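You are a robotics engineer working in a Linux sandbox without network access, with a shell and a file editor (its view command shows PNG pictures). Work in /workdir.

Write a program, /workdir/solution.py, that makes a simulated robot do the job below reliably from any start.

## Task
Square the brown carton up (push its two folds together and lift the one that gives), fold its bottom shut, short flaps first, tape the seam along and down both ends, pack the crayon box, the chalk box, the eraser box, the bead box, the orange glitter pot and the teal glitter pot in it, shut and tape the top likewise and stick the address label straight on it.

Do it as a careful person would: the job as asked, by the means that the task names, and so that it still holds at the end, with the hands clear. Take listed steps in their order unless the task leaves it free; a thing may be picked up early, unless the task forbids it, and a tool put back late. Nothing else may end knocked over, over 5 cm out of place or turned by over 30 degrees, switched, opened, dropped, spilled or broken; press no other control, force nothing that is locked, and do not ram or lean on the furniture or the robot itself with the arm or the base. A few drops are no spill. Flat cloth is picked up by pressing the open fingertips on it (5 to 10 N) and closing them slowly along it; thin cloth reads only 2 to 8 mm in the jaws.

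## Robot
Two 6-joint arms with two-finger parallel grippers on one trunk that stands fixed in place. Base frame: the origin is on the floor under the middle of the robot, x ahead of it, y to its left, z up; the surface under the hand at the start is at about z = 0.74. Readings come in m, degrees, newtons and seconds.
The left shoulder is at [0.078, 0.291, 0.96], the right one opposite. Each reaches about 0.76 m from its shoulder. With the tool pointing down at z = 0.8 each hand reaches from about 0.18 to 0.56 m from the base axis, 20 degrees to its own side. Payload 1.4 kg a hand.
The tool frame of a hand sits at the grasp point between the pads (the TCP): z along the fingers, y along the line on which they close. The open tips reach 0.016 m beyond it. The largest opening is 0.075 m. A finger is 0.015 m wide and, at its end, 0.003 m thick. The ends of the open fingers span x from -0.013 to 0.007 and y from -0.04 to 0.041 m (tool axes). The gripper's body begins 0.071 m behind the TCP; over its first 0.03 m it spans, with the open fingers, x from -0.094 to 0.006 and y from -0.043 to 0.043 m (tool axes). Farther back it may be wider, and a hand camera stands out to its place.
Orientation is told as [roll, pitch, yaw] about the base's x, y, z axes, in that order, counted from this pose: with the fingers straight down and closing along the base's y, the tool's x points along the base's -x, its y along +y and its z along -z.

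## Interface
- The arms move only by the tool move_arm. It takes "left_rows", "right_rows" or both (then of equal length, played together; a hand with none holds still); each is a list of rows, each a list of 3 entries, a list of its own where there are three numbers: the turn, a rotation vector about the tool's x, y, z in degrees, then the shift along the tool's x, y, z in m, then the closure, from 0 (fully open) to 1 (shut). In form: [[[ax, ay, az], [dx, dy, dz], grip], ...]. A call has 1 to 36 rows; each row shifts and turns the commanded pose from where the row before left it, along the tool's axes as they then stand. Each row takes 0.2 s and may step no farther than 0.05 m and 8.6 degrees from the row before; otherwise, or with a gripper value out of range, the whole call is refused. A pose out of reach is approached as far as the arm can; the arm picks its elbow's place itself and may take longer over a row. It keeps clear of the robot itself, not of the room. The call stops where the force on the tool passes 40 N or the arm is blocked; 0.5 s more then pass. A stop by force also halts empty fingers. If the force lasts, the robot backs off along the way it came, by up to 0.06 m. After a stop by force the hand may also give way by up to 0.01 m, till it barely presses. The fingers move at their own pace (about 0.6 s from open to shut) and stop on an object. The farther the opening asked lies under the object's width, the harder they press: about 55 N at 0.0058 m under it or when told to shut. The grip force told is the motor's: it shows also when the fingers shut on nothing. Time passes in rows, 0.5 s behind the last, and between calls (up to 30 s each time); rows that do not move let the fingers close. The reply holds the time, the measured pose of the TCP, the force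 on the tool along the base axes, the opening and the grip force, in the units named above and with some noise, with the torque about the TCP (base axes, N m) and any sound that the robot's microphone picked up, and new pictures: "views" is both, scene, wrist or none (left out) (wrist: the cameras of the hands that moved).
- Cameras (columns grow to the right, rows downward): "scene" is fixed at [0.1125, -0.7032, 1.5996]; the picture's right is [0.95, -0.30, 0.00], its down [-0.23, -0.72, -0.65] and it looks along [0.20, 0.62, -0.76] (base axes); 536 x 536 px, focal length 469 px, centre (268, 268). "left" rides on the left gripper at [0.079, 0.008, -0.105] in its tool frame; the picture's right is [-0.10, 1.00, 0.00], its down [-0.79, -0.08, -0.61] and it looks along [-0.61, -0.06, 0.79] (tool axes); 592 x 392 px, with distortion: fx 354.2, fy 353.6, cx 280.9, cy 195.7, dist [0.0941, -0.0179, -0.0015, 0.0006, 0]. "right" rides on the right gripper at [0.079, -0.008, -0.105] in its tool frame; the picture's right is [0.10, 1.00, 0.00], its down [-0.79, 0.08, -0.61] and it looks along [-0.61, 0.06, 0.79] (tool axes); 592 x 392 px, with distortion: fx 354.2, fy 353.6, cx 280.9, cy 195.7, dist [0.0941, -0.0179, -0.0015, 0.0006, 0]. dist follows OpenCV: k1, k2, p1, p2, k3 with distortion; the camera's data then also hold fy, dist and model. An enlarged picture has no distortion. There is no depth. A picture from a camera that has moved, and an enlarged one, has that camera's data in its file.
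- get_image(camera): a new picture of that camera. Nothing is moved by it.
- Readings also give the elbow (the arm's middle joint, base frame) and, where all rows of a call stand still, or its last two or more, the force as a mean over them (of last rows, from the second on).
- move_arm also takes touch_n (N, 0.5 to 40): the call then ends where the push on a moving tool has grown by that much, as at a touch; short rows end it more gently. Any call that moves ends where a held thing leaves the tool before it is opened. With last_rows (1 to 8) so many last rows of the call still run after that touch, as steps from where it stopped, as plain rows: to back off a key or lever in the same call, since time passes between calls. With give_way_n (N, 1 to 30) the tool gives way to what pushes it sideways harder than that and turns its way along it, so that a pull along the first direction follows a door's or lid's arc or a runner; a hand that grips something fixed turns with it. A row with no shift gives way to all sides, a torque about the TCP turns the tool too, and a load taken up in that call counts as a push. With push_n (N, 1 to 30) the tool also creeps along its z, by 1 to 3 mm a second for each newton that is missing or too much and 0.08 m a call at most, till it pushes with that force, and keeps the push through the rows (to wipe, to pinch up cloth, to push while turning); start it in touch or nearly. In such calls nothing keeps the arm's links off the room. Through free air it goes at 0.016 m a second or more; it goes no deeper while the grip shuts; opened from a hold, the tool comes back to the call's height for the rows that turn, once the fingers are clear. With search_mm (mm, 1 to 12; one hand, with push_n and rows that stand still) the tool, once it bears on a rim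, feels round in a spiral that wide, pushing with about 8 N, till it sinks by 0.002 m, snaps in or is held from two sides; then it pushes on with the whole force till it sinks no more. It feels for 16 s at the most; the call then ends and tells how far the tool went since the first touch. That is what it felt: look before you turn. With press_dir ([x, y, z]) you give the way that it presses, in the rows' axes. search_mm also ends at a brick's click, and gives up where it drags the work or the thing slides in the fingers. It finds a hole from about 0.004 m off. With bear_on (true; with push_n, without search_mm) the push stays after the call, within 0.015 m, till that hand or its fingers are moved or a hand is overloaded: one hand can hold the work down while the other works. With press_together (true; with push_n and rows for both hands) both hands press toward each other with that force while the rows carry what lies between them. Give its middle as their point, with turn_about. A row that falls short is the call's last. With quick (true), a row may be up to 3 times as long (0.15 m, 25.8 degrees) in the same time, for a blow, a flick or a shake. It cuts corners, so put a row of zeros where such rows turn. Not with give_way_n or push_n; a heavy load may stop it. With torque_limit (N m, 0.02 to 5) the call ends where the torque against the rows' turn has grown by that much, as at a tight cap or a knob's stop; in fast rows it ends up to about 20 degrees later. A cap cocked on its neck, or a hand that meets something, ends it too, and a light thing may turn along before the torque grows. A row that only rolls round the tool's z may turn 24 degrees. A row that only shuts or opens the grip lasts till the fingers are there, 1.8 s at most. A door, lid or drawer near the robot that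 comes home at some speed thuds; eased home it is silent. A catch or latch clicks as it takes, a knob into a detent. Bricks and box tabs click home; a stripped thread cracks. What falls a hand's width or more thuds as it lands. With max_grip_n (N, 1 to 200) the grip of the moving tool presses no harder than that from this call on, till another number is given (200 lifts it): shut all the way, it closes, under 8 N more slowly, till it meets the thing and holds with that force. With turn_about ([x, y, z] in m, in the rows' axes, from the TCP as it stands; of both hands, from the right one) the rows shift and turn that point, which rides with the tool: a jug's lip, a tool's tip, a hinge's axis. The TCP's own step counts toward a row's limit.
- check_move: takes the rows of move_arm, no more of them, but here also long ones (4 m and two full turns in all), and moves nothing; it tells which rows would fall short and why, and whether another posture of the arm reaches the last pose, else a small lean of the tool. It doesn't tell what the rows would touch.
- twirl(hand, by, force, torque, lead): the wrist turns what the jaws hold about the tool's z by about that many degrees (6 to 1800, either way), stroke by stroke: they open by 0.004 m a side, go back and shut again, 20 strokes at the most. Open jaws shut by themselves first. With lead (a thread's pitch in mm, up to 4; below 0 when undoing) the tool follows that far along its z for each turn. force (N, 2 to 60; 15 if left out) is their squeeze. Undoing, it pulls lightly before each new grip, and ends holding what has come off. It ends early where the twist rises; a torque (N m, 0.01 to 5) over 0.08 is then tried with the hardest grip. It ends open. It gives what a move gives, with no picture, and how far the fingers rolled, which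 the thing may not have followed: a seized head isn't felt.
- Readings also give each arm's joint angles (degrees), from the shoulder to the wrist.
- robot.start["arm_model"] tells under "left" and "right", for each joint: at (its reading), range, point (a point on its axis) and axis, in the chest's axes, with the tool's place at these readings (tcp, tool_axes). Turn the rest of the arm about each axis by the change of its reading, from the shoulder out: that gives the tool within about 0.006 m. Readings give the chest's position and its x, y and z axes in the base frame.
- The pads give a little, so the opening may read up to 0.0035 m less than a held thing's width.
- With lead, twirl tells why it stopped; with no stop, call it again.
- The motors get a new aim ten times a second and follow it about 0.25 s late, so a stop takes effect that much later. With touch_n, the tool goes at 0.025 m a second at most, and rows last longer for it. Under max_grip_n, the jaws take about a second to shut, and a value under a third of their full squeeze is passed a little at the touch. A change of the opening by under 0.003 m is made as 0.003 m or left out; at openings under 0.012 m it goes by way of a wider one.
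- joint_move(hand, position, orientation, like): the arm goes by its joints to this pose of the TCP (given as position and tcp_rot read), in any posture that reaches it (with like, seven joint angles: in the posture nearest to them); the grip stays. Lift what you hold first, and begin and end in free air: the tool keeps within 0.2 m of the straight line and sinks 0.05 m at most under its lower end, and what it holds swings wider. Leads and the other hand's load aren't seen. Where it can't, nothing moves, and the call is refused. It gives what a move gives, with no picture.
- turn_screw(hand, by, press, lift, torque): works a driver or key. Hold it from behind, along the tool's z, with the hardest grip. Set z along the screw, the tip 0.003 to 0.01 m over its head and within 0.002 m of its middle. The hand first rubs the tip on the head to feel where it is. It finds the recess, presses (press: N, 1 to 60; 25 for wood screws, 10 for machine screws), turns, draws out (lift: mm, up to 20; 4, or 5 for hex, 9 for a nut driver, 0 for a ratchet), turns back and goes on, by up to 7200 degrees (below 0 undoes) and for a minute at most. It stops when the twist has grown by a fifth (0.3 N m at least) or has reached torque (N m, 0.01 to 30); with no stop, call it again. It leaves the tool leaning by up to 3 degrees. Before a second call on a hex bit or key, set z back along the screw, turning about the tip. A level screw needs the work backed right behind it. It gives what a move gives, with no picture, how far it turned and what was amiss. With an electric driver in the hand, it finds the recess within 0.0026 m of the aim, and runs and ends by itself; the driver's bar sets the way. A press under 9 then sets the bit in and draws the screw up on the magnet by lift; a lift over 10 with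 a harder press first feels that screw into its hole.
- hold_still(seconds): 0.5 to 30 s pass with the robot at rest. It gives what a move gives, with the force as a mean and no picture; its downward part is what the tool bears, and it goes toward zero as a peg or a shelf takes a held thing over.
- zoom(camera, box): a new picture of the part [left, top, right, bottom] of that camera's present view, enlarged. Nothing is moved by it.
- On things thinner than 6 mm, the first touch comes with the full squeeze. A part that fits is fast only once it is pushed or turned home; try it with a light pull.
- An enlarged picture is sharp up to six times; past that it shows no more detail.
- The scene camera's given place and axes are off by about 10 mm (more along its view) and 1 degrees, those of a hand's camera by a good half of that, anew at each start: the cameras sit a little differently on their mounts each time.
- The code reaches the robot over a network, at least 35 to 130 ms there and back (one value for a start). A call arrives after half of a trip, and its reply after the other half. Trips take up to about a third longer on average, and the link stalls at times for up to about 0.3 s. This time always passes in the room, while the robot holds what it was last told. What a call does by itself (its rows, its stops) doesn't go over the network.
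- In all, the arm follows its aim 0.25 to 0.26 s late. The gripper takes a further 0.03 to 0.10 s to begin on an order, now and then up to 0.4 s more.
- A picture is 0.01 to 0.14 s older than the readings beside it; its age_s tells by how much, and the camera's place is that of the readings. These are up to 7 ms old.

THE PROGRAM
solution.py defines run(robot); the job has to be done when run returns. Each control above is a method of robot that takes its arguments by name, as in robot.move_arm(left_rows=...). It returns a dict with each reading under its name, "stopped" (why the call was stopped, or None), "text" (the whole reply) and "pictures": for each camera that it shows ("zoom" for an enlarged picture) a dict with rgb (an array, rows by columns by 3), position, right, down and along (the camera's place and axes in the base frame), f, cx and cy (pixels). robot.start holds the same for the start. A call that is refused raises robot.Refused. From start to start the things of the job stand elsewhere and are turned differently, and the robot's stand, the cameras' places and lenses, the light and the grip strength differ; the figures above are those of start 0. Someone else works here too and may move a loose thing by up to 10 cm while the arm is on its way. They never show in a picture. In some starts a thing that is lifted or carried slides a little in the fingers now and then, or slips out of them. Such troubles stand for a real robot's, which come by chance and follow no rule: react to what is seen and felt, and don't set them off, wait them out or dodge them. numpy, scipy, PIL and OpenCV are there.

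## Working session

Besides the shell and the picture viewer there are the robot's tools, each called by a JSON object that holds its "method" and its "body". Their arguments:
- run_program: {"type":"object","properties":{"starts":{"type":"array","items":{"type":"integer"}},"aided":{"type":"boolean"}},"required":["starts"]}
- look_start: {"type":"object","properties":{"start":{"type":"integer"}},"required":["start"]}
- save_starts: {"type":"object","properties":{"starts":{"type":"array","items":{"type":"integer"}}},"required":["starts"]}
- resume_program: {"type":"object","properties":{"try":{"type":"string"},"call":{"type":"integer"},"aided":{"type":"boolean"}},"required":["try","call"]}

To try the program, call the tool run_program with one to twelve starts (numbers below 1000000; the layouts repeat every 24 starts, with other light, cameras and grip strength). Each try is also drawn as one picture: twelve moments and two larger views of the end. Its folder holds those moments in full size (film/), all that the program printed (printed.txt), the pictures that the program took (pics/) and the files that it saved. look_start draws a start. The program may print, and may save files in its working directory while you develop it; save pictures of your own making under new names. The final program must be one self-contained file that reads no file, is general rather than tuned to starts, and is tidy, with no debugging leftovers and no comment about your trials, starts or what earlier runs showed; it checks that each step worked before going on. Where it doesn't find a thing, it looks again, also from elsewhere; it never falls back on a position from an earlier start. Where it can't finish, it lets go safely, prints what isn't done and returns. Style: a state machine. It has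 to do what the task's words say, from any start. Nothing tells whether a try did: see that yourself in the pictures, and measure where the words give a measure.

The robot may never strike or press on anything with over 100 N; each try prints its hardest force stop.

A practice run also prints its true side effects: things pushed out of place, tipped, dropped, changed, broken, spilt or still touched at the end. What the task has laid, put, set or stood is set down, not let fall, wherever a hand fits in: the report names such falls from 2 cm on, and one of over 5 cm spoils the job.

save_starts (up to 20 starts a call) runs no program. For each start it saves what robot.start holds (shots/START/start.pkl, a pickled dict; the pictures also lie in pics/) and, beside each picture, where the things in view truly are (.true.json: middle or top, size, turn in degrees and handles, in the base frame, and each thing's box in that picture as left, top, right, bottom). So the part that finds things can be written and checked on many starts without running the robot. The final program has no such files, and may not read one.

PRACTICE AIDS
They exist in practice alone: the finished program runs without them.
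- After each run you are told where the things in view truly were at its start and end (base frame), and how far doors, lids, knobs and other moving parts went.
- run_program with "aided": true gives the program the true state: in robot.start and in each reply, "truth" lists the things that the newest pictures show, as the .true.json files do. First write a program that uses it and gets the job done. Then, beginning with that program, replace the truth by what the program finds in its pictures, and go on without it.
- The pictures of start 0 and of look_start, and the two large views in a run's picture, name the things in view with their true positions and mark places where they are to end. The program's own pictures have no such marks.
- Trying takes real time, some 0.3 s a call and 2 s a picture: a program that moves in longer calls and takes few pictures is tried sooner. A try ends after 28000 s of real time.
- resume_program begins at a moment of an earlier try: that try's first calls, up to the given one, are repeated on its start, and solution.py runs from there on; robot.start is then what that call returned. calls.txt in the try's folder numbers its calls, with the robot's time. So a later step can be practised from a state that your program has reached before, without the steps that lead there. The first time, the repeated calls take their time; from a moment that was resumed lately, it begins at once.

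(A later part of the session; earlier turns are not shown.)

```bash
cd /workdir && wc -l src/*.py
```

```text
   160 src/a_head.py
   240 src/b_arm.py
   155 src/c_cam.py
   432 src/d_body.py
   172 src/e_flat.py
    71 src/f_carton.py
   201 src/g1_square.py
   234 src/g2_flaps.py
   164 src/g3_tape.py
    32 src/g4_turn.py
   174 src/g5_pack.py
   144 src/g6_label.py
   409 src/g7_see.py
   441 src/h_job.py
  3029 total
```

```bash
cd /workdir && cat src/g1_square.py
```

```text
# ---------------------------------------------------------------- sliding, squaring and standing up

FLAT = block(BASE, (-.18, -.1215, 0), (.18, .1215, .013))
FLAT_PRESSES = [(vec(*a, .012), vec(*b, .012)) for a, b in (
    ((-.15, 0), (.15, 0)), ((-.08, 0), (.15, 0)), ((-.15, .09), (.15, -.09)), ((-.15, -.09), (.15, .09)), ((-.15, .09), (.15, .09)),
    ((-.15, -.09), (.15, -.09)), ((-.08, .09), (.08, -.09)), ((-.08, -.09), (.08, .09)), ((.07, -.09), (.07, .09)))]
CARTON_CLAMPS = [(vec(-LONG / 2 - .003, 0, -.015), vec(LONG / 2 + .003, 0, -.015))] + [
    (vec(x, SHORT / 2 + .003, -.015), vec(x, -SHORT / 2 - .003, -.015)) for x in (-.05, -.02, 0, .02, .05)]


def sliding_way(start, goal, shape, card):
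    """Frames from one place to another, bent away from the card. `shape` is the thing's block in its frame."""
    way = [start]
    steps = int(max(norm(goal.p - start.p) / .02, abs(wrap(goal.yaw - start.yaw)) / 8)) + 1
    for step in range(steps):
        way.append(start.toward(goal, (step + 1) / steps))
        while gap(moved(shape, way[-1]), [card]) < .012:
            way[-1] = way[-1].shifted(-.003 * X)
    return way


def slide(body, way, shape, pairs):
    """Slide a thing through frames with a fingertip of each hand, at the best of these pairs of points, as far as the
    arms allow. The flat carton is pressed from above. The opened one is pressed from two sides, and best behind its
    middle, or else its front edge digs in. Returns the frame that it has come to."""
    touched = [[TABLE_TOP, moved(shape, frame)] for frame in way]
    plans = []
    for pair in pairs + [pair[::-1] for pair in pairs]:
        spots = np.array([frame @ np.array(pair) for frame in way])
        apart = (spots[:, 0] - spots[:, 1])[:, 1] > -.03
        ahead = 0 if shape is FLAT else dot(spots[0].mean(0) - way[0].p, unit(way[-1].p - way[0].p))
        if apart[:2].all():
            rooms = [body.rooms(hand, spots[:, k], body.surroundings, touched) for k, hand in enumerate(HANDS)]
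            least = np.minimum.accumulate(np.where(apart, np.min([room.max(1) for room in rooms], 0), -9))
            count = int((least > 6).sum())
            liking = .01 * least[count - 1] + .3 * min(spots[:max(count, 1), :, 0].min(), .34) - 5 * max(ahead, -.02)
            plans.append((count + liking, count, spots, rooms))
    for _, count, spots, rooms in sorted(plans, key=lambda plan: -plan[0]):
        if count < 2:
            break
        pushes = np.tile(-Z, (count, 2, 1)) if shape is FLAT else unit(spots[:count, ::-1] - spots[:count])
        poses = [[tip_at(*both) for both in zip(spots[:, k], smoothest(rooms[k][:count], -25 * pushes[:, k] @ ATTITUDES[:, :, 2].T))]
                 for k in range(2)]
        gaps = [body.clearance("left", body.left.angles(left)[None], [], body.right.angles(right), 0)[0]
                for left, right in zip(*poses)]
        count = int((np.minimum.accumulate(gaps) > .003).sum())
        if count < 2:
            continue
        log("  slide", count, "of", len(way), ints(1000 * way[0].local(spots[0]).ravel()), ints(1000 * np.array(gaps)))
        first, last = ([poses[k][n].shifted(-.018 * pushes[n, k]) for k in range(2)] for n in (0, count - 1))
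        for hand, pose in zip(HANDS, first):
            body.approach(hand, pose.shifted(.015 * Z), 1, 0)
        body.move(*([first[k], poses[k][0]] for k in range(2)), speed=.04)
        if shape is FLAT:
            body.drag(poses[0][:count], poses[1][:count], 4)
        else:
            body.clamp(poses[0][:count], poses[1][:count], 9)
        body.move(*([(pose, FREE), pose.shifted(.02 * Z)] for pose in last), speed=.06)
        return way[count - 1]
    raise Trouble("the carton cannot be slid")


class Squaring:
    """The left fingertip backs the fold that stays; the right one pushes the other fold, lifts it and leads
    it over the top, well beyond square, because the board springs back.

    The layers part only if both folds are pushed just between them. So each hand slides in on the table,
    leaning so far, and with its jaws so wide, that the leading edge of a fingertip is at that height."""

    OPENING = ((35, 10), (45, 6), (60, 4), (75, 3), (90, 2), (105, 2))
    PITCHES = (-20, -10, 0, 10, 20, 30)

    def __init__(self, body, flat):
        self.body, self.flat, self.pitch, self.room = body, flat, {}, 99.0
        for hand, keys in (("left", lambda: [self.above("left"), self.backing(15), self.backing(105), *self.retreat("left")]),
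                           ("right", lambda: [self.above("right"), self.finger("right", .2, .003, 30),
                                              *map(self.leading, (45, 90, 134)), *self.retreat("right")])):
            ways = []
            for self.pitch[hand] in self.PITCHES:
                ways.append(keys())
            rooms = body.easiest(hand, ways, [body.things["card"], body.things["feeder"]], width=0)
            best = np.argmin(crowding(rooms[:, None], 14) + np.abs(self.PITCHES))
            self.pitch[hand], self.room = self.PITCHES[best], min(self.room, rooms[best])

    def finger(self, hand, x, z, lean):
        R, pitch = rot(Z, 90) @ rot(X, lean) @ DOWN, self.pitch[hand]
        return self.flat @ tip_at(vec(x, 0, z) - .007 * abs(sin(pitch)) * R[:, 2], R @ rot(Y, pitch))

    def above(self, hand, height=.05):
        return self.finger(hand, -.197, height, -35) if hand == "left" else self.finger(hand, .203, height, 30)

    @staticmethod
    def fold(corner):
        """Where the fold that stays is: it is pushed along, to keep the other in reach."""
        return -.18 + .065 * min(corner - 15, 75) / 75

    def backing(self, corner):
        return self.finger("left", self.fold(corner) - .004, .003, -35 - 10 * (corner - 15) / 90)

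    def leading(self, corner):
        return self.finger("right", self.fold(corner) + LONG + SHORT * cos(corner) + .002 * sin(corner),
                           .002 + SHORT * sin(corner), np.interp(corner, [0, 90, 135], [30, 40, 35]))

    def retreat(self, hand):
        if hand == "left":
            return [self.finger("left", self.fold(90) - x, z, lean) for x, z, lean in ((.034, .02, -45), (.074, .06, -35), (.12, .1, -25))]
        return [self.leading(134).shifted(self.flat.R @ vec(x, 0, z)) for x, z in ((.01, .03), (.06, .075), (.16, .09))]

    def lying(self, corner):
        middle = vec(self.fold(90) + LONG / 2 + SHORT / 2 * cos(corner), 0, SKIN + SHORT / 2 * sin(corner))
        return Carton(self.flat @ Pose(middle, rot(X, 90)), corner, OPEN, OPEN)

    def reach(self, width):
        self.body.travel("left", self.above("left"), 1)
        self.body.travel("right", self.above("right"), closure(width))

    def pop(self, force):
        """Push the folds together and lift one; tell whether it gave, and else lay it down again."""
        body, along = self.body, self.flat.R[:, 0]
        left, right = (lambda *key, hand=hand: self.finger(hand, *key) for hand in HANDS)
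        body.move(self.above("left", .015), self.above("right", .017))
        body.settle("left", "right")
        body.move([(self.above("left", .001), -2 * Z), left(-.184, .001, -35), *[force * along - 2 * Z] * 2],
                  [(self.above("right", .003), -3 * Z), right(.188, .003, 30), *[-force * along - 3 * Z] * 2], speed=.04)
        flat_span = norm(body.left.tip - body.right.tip); arms("pressed %.1f" % (1000 * flat_span))
        body.move(right=[(right(.186, .03, 30), -force * along), right(.178, .062, 30)], speed=.035); arms("lifted %.1f" % (1000 * norm(body.left.tip - body.right.tip)))
        if norm(body.left.tip - body.right.tip) < flat_span - .003:
            return True
        body.move([3 * along, (self.above("left", .015), FREE)],
                  [(right(.188, .008, 30), -3 * along), (self.above("right", .017), FREE)], speed=.05)
        return False

    def open(self):
        body, along = self.body, self.flat.R[:, 0]
        body.move([(self.backing(corner), force * along) for corner, force in self.OPENING],
                  [(self.leading(corner), 1, -force * along - 3 * Z * (corner > 70)) for corner, force in self.OPENING],
                  speed=.07); dbg("at 105")
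        body.move([(pose, FREE) for pose in self.retreat("left")], -3.5 * Z)
        body.move(right=[self.leading(corner) for corner in (115, 125, 134)], speed=.08); dbg("at 134")
        body.move(right=[(pose, FREE) for pose in self.retreat("right")], speed=.1)


class StandingUp:
    """A hand pinches the open flap that lies on top, lifts the carton by it and stands it on its other end.

    The hand has to come from above. So its lower finger first tips the carton up until the flap is in line with
    the jaws (parts -1 to 0 of the way); only then do they shut."""

    DEPTH = .048
    PARTS = (.1, .2, .3, .4, .5, .6, .7, .8, .9, 1)

    def __init__(self, body, hand, side, lying, upright):
        self.body, self.hand, self.arm = body, hand, body.arms[hand]
        self.start, self.end = lying.hinge(side), upright.hinge(side)
        self.turn = wrap(heading(self.end.R[:, 1]) - heading(self.start.R[:, 1]))
        self.corners = self.start.local(corners_of(lying.hull))
        self.pivot = vec(self.corners[:, 0].max(), 0, self.corners[:, 2].min())
        options = [(slope, lean, flip, skew, along) for slope in (15, 25, 35, 45) for lean in (-15, 0, 15) for flip in (1, -1)
                   for skew in range(-60, 61, 15) for along in (-.02, .02)]
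        rooms = np.minimum(
            body.easiest(hand, [[self.before(option), self.pose(-1, option)] for option in options], lying.flaps_up(side), width=WIDEST),
            body.easiest(hand, [[self.pose(part, option) for part in (0, .35, .6, .9, 1)] for option in options],
                         body.surroundings, width=.02))
        best = np.argmin(crowding(rooms[:, None], 12) + [1.5 * slope - .6 * lean + .3 * abs(skew) for slope, lean, _, skew, _ in options])
        self.option, self.room = options[best], rooms[best]

    def opening(self, part, option):
        return 0 if part > 0 else min(self.DEPTH * np.tan(np.radians(8 - part * (option[0] - 8))) + .02, WIDEST)

    def pose(self, part, option):
        slope, lean, flip, skew, along = option
        tipped = slope - 8
        pitch = np.interp(part, [-1, 0, .7, 1], [0, tipped, 85, 90])
        R = rot(Z, self.turn * np.interp(part, [.25, .9], [0, 1])) @ self.start.R @ rot(Y, -pitch)
        p = self.start @ (self.pivot - rot(Y, -min(pitch, tipped)) @ self.pivot)
        p += np.interp(part, [.1, .9], [0, 1]) * (self.end.p - p)
        p[2] = TABLE - (self.corners @ R[2]).min() + np.interp(part, [0, .1, .7, .9, 1], [0, .025, .033, .017, 0])
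        bend = np.interp(part, [0, .1, 1], [0, 8, lean])
        edge = Pose(p, R @ rot(Y, -bend)) @ Pose(FLAP * Z, rot(Y, -np.interp(part, [-1, 0, .1], [slope, 8, 0])))
        above = max(self.opening(part, option) / 2 - SKIN, 0)
        return edge @ tip_at(vec(-above, along, -self.DEPTH), axes(sin(skew) * Y - cos(skew) * Z, y=flip * X))

    def before(self, option):
        return self.pose(-1, option).shifted(.055 * self.start.R[:, 2] + (.0005 * option[0] - .02) * Z)

    def move(self, way, **more):
        self.body.move(**{self.hand: way}, **more)

    def stand(self):
        log("  stand", self.option, round(self.room))
        way = [(self.pose(part, self.option), closure(self.opening(part, self.option))) for part in (-1, -.75, -.5, -.25, 0)]
        self.body.approach(self.hand, self.before(self.option), way[0][1], 0)
        self.move([way[0][0].shifted(-.003 * Z), *way, 1, 1, 1], speed=.06); dbg("pinched")
        if not .001 < self.arm.width < .008:
            raise Trouble("the flap is not between the jaws")
        self.move([self.pose(part, self.option) for part in self.PARTS], speed=.1, spin=30); dbg("stood")
        self.body.settle(self.hand, tries=1)
        self.move([closure(.04)] * 3)
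        self.move(self.arm.aimed.shifted(.06 * Z), speed=.08)
```

```bash
cd /workdir && cat src/h_job.py
```

```text
# ---------------------------------------------------------------- laying out the work

def work_spot(card, on_table):
    """The carton as it is to stand: in easy reach, well on the table and clear of the card."""
    def cost(carton):
        return abs(carton.pose.p[0] - .47) + 10 * (max(.13 - on_table(carton.pose.p), 0) + max(.04 - gap(carton.hull, [card]), 0))

    return min((standing(x, -.05 - .5 * max(x - .47, 0), -38) for x in np.arange(.43, .531, .005)), key=cost)


def work_zones(carton, beside=.14):
    """What must be free round the carton, for the hands and for the gun."""
    ground = level(*carton.pose.p[:2], TABLE, carton.pose.yaw)
    return [block(ground, (-.2, -.14, 0), (.15, beside, .06)), block(ground, (-.2, -.04, 0), (.22, .04, .06))]


def squaring_room(body, flat, work):
    squaring = Squaring(body, flat)
    return min(squaring.room, StandingUp(body, "left", LEFT, squaring.lying(65), work._replace(corner=65)).room)


def squaring_spot(body, flat, work):
    """The place nearest to the flat carton where it can be squared and stood up."""
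    places = [level(x, y, TABLE, yaw) for x in (.43, .45, .47, .49) for y in (0, .04, .08, .12) for yaw in (-100, -90, -80)]
    places = [place for place in places if gap(moved(FLAT, place), [body.things["card"]]) > .015]
    places.sort(key=lambda place: norm(place.p - flat.p) + .002 * abs(wrap(place.yaw - flat.yaw)))
    rooms = []
    for place in [flat] + places:
        rooms.append(squaring_room(body, place, work))
        if rooms[-1] > (8 if place is flat else 11):
            break
    log("  squaring rooms", ints(rooms))
    return ([flat] + places)[int(np.argmax(rooms))]


# ---------------------------------------------------------------- the job

ANY_CARD = block(BASE, (.6, -.45, .7), (1.2, .4, 1.04))
SQUARE, LABEL_ON, GUN_BACK = "square the carton up", "stick the label on", "put the tape gun back"
SHUT_END = {end: f"fold the {end} shut and tape it" for end in ("bottom", "top")}
PACK = {name: f"pack the {name}" for name in GOODS}


class Job:
    """The state machine. Each state does one step, checks it and names the next state.

    After trouble the hands let go and draw back, and the state begins again with a new look."""

    TRIES = {"make_room": 16, "place_flat": 14, "square": 8, "true_up": 6, "centre": 12, "turn": 10, "pack": 8}
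    AFTER_TROUBLE = {"fold": "review", "tape": "review", "check_tape": "review", "lean": "review", "pack": "centre"}

    def __init__(self, robot):
        self.body = Body(robot)
        self.eyes = Eyes(self.body)
        self.state, self.visits = "find_carton", Counter()
        self.todo = [SQUARE, SHUT_END["bottom"], *PACK.values(), SHUT_END["top"], LABEL_ON]
        self.flat = self.flat_goal = self.carton = self.work = None
        self.gun_home = self.gun_rest = self.gun_grip = self.in_hand = None

    def step(self):
        self.visits[self.state] += 1
        if self.visits[self.state] > self.TRIES.get(self.state, 5):
            print(f"{self.state}: giving up")
            self.state = "return_gun" if GUN_BACK in self.todo and self.state != "return_gun" else None
            return
        try:
            self.state = getattr(self, self.state)()
        except Exception as trouble:
            print(f"{self.state}: {trouble}"); log("TROUBLE", self.state, trouble, where(trouble))
            self.state = self.AFTER_TROUBLE.get(self.state, self.state)
            self.recover()

    def recover(self):
        for _ in range(3):
            try:
                return self.let_go()
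            except Exception as trouble:
                print(f"letting go: {trouble}"); log("TROUBLE", "let_go", trouble, where(trouble))

    def let_go(self):
        """Put down what is held, stop pressing, and draw the hands back."""
        body = self.body
        if "gun" not in body.things and self.gun_rest is not None and holds_gun(body):
            self.lay_gun(self.gun_rest)
        if self.in_hand and body.left.width > .02:
            self.put_aside()
        self.in_hand = None
        for hand, arm in body.arms.items():
            arm.carry()
            body.move(**{hand: [FREE] + [closure(arm.width + .02)] * 3 * arm.pinching}, max_grip_n=200)
        for hand in HANDS:
            body.leave(hand)
        body.park(*HANDS)

    def done(self, step):
        if step in self.todo:
            self.todo.remove(step)
            self.visits.clear()

    @property
    def end(self):
        """The end of the carton that is being shut."""
        return "bottom" if SHUT_END["bottom"] in self.todo else "top"

    def see_carton(self, **doubt):
        carton = self.eyes.carton(self.carton, **doubt) or self.eyes.carton(self.carton, **{**doubt, "spread": .05, "turn": 20})
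        if carton is None:
            raise Trouble("the carton is not as expected")
        self.carton = carton
        return carton

    # -------------------------------------------------------------- getting ready

    def find_carton(self):
        body = self.body
        body.move(left=0.0, right=0.0)
        body.things["card"] = ANY_CARD
        self.flat = self.eyes.flat()
        self.eyes.seek("card")
        return "calibrate"

    def calibrate(self):
        body, sightings = self.body, {}
        for hand, arm in body.arms.items():
            sightings[hand] = []
            for pose in calibration_poses(body, hand, self.flat, 11):
                body.travel(hand, pose)
                body.wait(.5)
                camera = body.picture(hand)
                edges = aligned_on_flat(camera, self.flat)
                if edges is not None:
                    sightings[hand].append(Sighting(arm.q - WIND_UP * arm.strain, camera, edges))
            body.park(hand)
        before, self.flat = self.flat, self.eyes.flat(self.flat)
        camera = body.look(self.flat.p, .28)
        edges = aligned_on_flat(camera, self.flat)
        if not near(before, self.flat, .005, 1.5) or edges is None or min(map(len, sightings.values())) < 6:
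            return "calibrate"
        self.flat, misfits = calibrate(body, self.flat, sightings, [Sighting(None, camera, edges)]); log("calibrated", {h: len(s) for h, s in sightings.items()}, np.round(misfits, 1), self.flat.p, self.flat.yaw)
        return "survey"

    def survey(self):
        body, eyes = self.body, self.eyes
        eyes.table = None
        missing = eyes.seek("card", "gun", "feeder", *GOODS)
        if missing:
            raise Trouble("not to be seen: " + ", ".join(missing))
        self.work = work_spot(body.things["card"], eyes.on_table)
        self.flat = eyes.flat(self.flat)
        self.flat_goal = squaring_spot(body, self.flat, self.work); log("  work", self.work.pose.p, "flat", self.flat.p, round(self.flat.yaw), "->", self.flat_goal.p, round(self.flat_goal.yaw))
        return "shift_gun"

    def zones(self, beside=.14):
        """What must be kept free for the steps to come."""
        zones = work_zones(self.work, beside)
        if SQUARE in self.todo:
            zones += [moved(FLAT, frame) for frame in sliding_way(self.flat, self.flat_goal, FLAT, self.body.things["card"])]
            zones.append(block(self.flat_goal, (-.225, -.09, 0), (.225, .09, .06)))
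        return zones

    def fetch_gun(self, grip=None):
        """Take the gun up in this grip, or in the plain one that reaches it."""
        body, eyes = self.body, self.eyes
        for _ in range(4):
            gun = eyes.places["gun"] if "gun" in body.things else eyes.find("gun")
            chosen = grip or plain_grip(body, gun)
            over_gun(body, gun, chosen)
            if eyes.confirm("gun", "right") and take_gun(body, eyes.places["gun"], chosen):
                return chosen
            body.right.carry()
        raise Trouble("the tape gun could not be taken")

    def lay_gun(self, place):
        lay_gun(self.body, place)
        self.eyes.note("gun", place)
        if not self.eyes.confirm("gun", "right"):
            raise Trouble("the tape gun does not lie where it was put")

    def shift_gun(self):
        """Lay the gun out of the way, and turned so that it can be taken for taping."""
        body, eyes = self.body, self.eyes
        self.gun_grip = self.fetch_gun()
        self.gun_rest = eyes.places["gun"]
        if self.gun_home is None:
            self.gun_home = eyes.places["gun"]
            self.todo.append(GUN_BACK)
        self.gun_rest = gun_rest(body, self.gun_grip, self.zones() + body.surroundings, eyes.on_table)
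        self.lay_gun(self.gun_rest)
        body.park("right")
        return "make_room"

    def take(self, name, to_pack):
        """Take up one of the goods; tell whether the jaws hold it."""
        body, eyes = self.body, self.eyes
        grip, _ = best_grip(body, name, eyes.places[name], to_pack)
        over_good(body, name, eyes.places[name], grip)
        if not eyes.confirm(name, "left"):
            return False
        self.in_hand = name
        if not pick(body, name, eyes.places[name], grip):
            raise Trouble(f"the {name} is not held")
        return True

    def put_aside(self):
        body, good = self.body, GOODS[self.in_hand]
        spots = grid((.27, .18), (.6, .56), .02, TABLE).reshape(-1, 3)
        gaps = np.min([distance_to(zone, spots) for zone in self.zones(.17)] + [self.eyes.on_table(spots)], 0)
        place = set_aside(body, self.in_hand, spots[gaps > good.size[0] / 2 + .025, :2])
        self.eyes.note(self.in_hand, place)
        self.in_hand = None

    def make_room(self):
        """Move the goods that lie in the way of the work."""
        for name in GOODS:
            if name not in self.body.things:
                self.eyes.find(name)
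            if gap(self.body.things[name], self.zones(.17)) < .008:
                if self.take(name, False):
                    self.put_aside()
                return "make_room"
        self.body.park("left")
        return "place_flat"

    # -------------------------------------------------------------- opening the carton

    def place_flat(self):
        body = self.body
        self.flat = self.eyes.flat(self.flat)
        if near(self.flat, self.flat_goal, .01, 4) or squaring_room(body, self.flat, self.work) > 8:
            return "square"
        way = sliding_way(self.flat, self.flat_goal, FLAT, body.things["card"])
        self.flat = slide(body, way, FLAT, FLAT_PRESSES)
        body.things["carton"] = moved(FLAT, self.flat)
        body.park(*HANDS)
        return "place_flat"

    def square(self):
        body = self.body
        squaring = Squaring(body, self.flat)
        width, force = ((.012, 18), (.015, 21), (.009, 21))[(self.visits["square"] - 1) % 3]
        squaring.reach(width)
        if not near(self.eyes.flat(self.flat), self.flat, .006, 2) or not squaring.pop(force):
            return "place_flat"
        squaring.open(); dbg("opened")
        self.carton = squaring.lying(62)
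        return "stand_up"

    def stand_up(self):
        body = self.body
        body.things["carton"] = self.carton
        body.park("right")
        lying = self.see_carton(spread=.02, shear=14)
        if lying.corner < 15:
            return "place_flat"
        upright = self.work._replace(corner=lying.corner)
        StandingUp(body, "left", LEFT, lying, upright).stand()
        self.carton = upright
        return "true_up"

    def true_up(self):
        """Bring the tube to its spot and square it, with the far flap leaned in as a brace."""
        carton = self.see_carton(spread=.02, turn=10, shear=12)
        lean_far_flap(self.body, carton, truing_shapes(carton, self.work)); dbg("trued")
        self.carton = self.work.folded([FAR], 25)
        return "crease"

    def crease(self):
        body, carton = self.body, self.see_carton(shear=10, bend=(6, 15, 6, 6))
        if carton.upper[FAR] < 10 or not near(carton.pose, self.work.pose, .025, 8):
            self.let_go()
            return "true_up"
        crease_far_flap(body, carton); dbg("creased")
        self.carton = body.things["carton"] = carton.folded([FAR], 60)._replace(corner=90.0)
        body.move(left=[closure(.045)] * 3 + [body.left.aimed.shifted(.045 * Z)], speed=.08)
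        body.park(*HANDS)
        carton = self.see_carton(shear=6, bend=(6, 15, 6, 6))
        if carton.upper[FAR] < 42 or abs(carton.corner - 90) > 9:
            return "crease"
        self.done(SQUARE)
        return "centre"

    # -------------------------------------------------------------- shutting and taping an end

    def fold(self):
        folding = Folding(self.body, self.eyes, self.carton._replace(corner=90.0))
        if self.carton.upper[LEFT] < 30:
            folding.short_flaps()
        folding.left_flap()
        self.carton = folding.right_flap()
        return "tape"

    def see_flaps(self):
        """See from all sides how the upper flaps stand; tell whether they are shut."""
        self.carton = self.carton._replace(upper=(70.0, 70.0, 25.0, 45.0))
        carton = self.see_carton(views=3, spread=.025, turn=10, shear=4, bend=(25,) * 4)
        if min(carton.upper[RIGHT:]) > 78:
            self.carton = carton._replace(upper=SHUT)
        return self.carton.upper == SHUT

    def review(self):
        return "check_tape" if self.see_flaps() else "centre"

    def tape(self):
        body = self.body
        if not body.left.force.any():
            self.carton = hold_shut(body, self.eyes, self.carton)
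        self.fetch_gun(REVERSED)
        carton = self.see_carton(spread=.008, turn=3, bend=(0, 0, 15, 15))
        if min(carton.upper) < 78:
            raise Trouble("the flaps are not shut")
        carton = self.carton = carton._replace(upper=SHUT)
        taping = Taping(body, carton)
        taping.begin(); dbg("begun")
        taping.hold_down(carton); dbg("held")
        taping.finish(); dbg("cut")
        self.lay_gun(self.gun_rest)
        body.move(left=[FREE, body.left.aimed.shifted(.04 * Z)])
        body.park(*HANDS)
        return "check_tape"

    def check_tape(self):
        self.carton = self.see_carton(bend=(0,) * 4)._replace(upper=SHUT)
        if self.eyes.tape_missing(self.carton):
            self.see_flaps()
            return "centre"
        end = self.end
        self.done(SHUT_END[end])
        return "turn" if end == "bottom" else "label"

    def turn(self):
        """Tip the carton from its open flaps onto its end, and from there stand it on its bottom."""
        body = self.body
        carton = self.carton = self.eyes.posture(self.carton)
        if carton.pose.R[2, 2] < .5:
            self.carton = standing(*self.work.pose.p[:2], self.work.pose.yaw, lower=SHUT)
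            StandingUp(body, "right", FAR, carton, self.carton).stand()
        elif carton.lower == SHUT:
            if not near(carton.pose, self.work.pose, .01, 3.5):
                self.slide_carton(self.work.pose)
            return "centre"
        elif near(carton.pose, self.work.pose, .03, 12):
            self.carton = postures(carton)[1]
            tip_over(body, carton)
        else:
            self.slide_carton(self.work.pose)
        body.park(*HANDS)
        return "turn"

    def slide_carton(self, goal):
        body, carton = self.body, self.carton
        shape = moved(carton.hull, carton.pose.inverse())
        way = sliding_way(carton.pose, level(*goal.p[:2], carton.pose.p[2], goal.yaw), shape, body.things["card"])
        self.carton = body.things["carton"] = carton._replace(pose=slide(body, way, shape, CARTON_CLAMPS))
        self.see_carton(bend=(6 * (carton.upper != SHUT),) * 4)

    def centre(self):
        if not near(self.carton.pose, self.work.pose, .018, 7):
            self.slide_carton(self.work.pose)
            return "centre"
        if self.end == "top" and set(PACK.values()) & set(self.todo):
            return "pack"
        if self.carton.upper == SHUT:
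            return "tape"
        return "lean" if self.carton.upper[FAR] < 10 else "fold"

    def pack(self):
        body = self.body
        name = next(name for name, step in PACK.items() if step in self.todo)
        place = self.eyes.places[name] if name in body.things else self.eyes.find(name)
        to_pack = best_grip(body, name, place, True)[1] > 6
        if not self.take(name, to_pack):
            return "pack"
        if not to_pack:
            self.put_aside()
            return "pack"
        put_in(body, self.carton, name)
        self.in_hand = None
        if self.eyes.in_carton(name, self.carton) or self.eyes.seek(name):
            self.done(PACK[name])
        self.see_carton(spread=.006, turn=3); inside_view(self)
        return "centre"

    def lean(self):
        self.body.park("left")
        lean_far_flap(self.body, self.carton)
        self.carton = self.carton.folded([FAR], 25)
        self.body.park("right")
        self.see_carton(bend=(6, 15, 6, 6))
        return "centre"

    # -------------------------------------------------------------- the label, and clearing up

    def label(self):
        body, eyes = self.body, self.eyes
        body.travel("right", body.lookout("right", eyes.places["feeder"].shifted(.075 * Z).p, .25))
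        if not eyes.confirm("feeder", "right"):
            return "label"
        labelling = Labelling(body, eyes.places["feeder"].shifted(.075 * Z), self.carton)
        labelling.take(); label_view(self, labelling, "taken")
        labelling.bring(); label_view(self, labelling, "laid")
        for _ in range(3):
            laid = eyes.label(labelling.place, LAYING[2])
            if laid is None:
                raise Trouble("the label is not in the hand")
            if near(laid, labelling.place, .02, 8):
                break
            labelling.correct(laid)
        labelling.stick()
        labelling.smooth()
        body.park(*HANDS); label_view(self, labelling, "smoothed")
        stuck = eyes.label(labelling.place)
        if stuck and near(stuck, labelling.place, .03, 10):
            self.done(LABEL_ON)
        return "return_gun"

    def return_gun(self):
        body, carton = self.body, self.see_carton(bend=(0,) * 4)

        def in_the_way(shift):
            hull = Block(carton.hull.pose.shifted(shift), carton.hull.half)
            room = min(1000 * gun_room(self.gun_home, [hull]), grip_rooms(body, [self.gun_home], [self.gun_grip], [hull])[0] + 4)
            return room < (22 if shift.any() else 10) - 15 * (grip_rooms(body, [self.gun_home], [self.gun_grip])[0] < 18)

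        shift = next(y * Y for y in np.arange(0, .3, .01) if y > .28 or not in_the_way(y * Y))
        if shift.any():
            self.slide_carton(carton.pose.shifted(shift))
            return "return_gun"
        self.fetch_gun(self.gun_grip)
        self.lay_gun(self.gun_home)
        body.park(*HANDS)
        self.done(GUN_BACK)
        return None


def run(robot):
    job = Job(robot)
    while job.state:
        job.step()
    print("Not done: " + "; ".join(job.todo) if job.todo else "The carton is packed, taped and labelled.")
```

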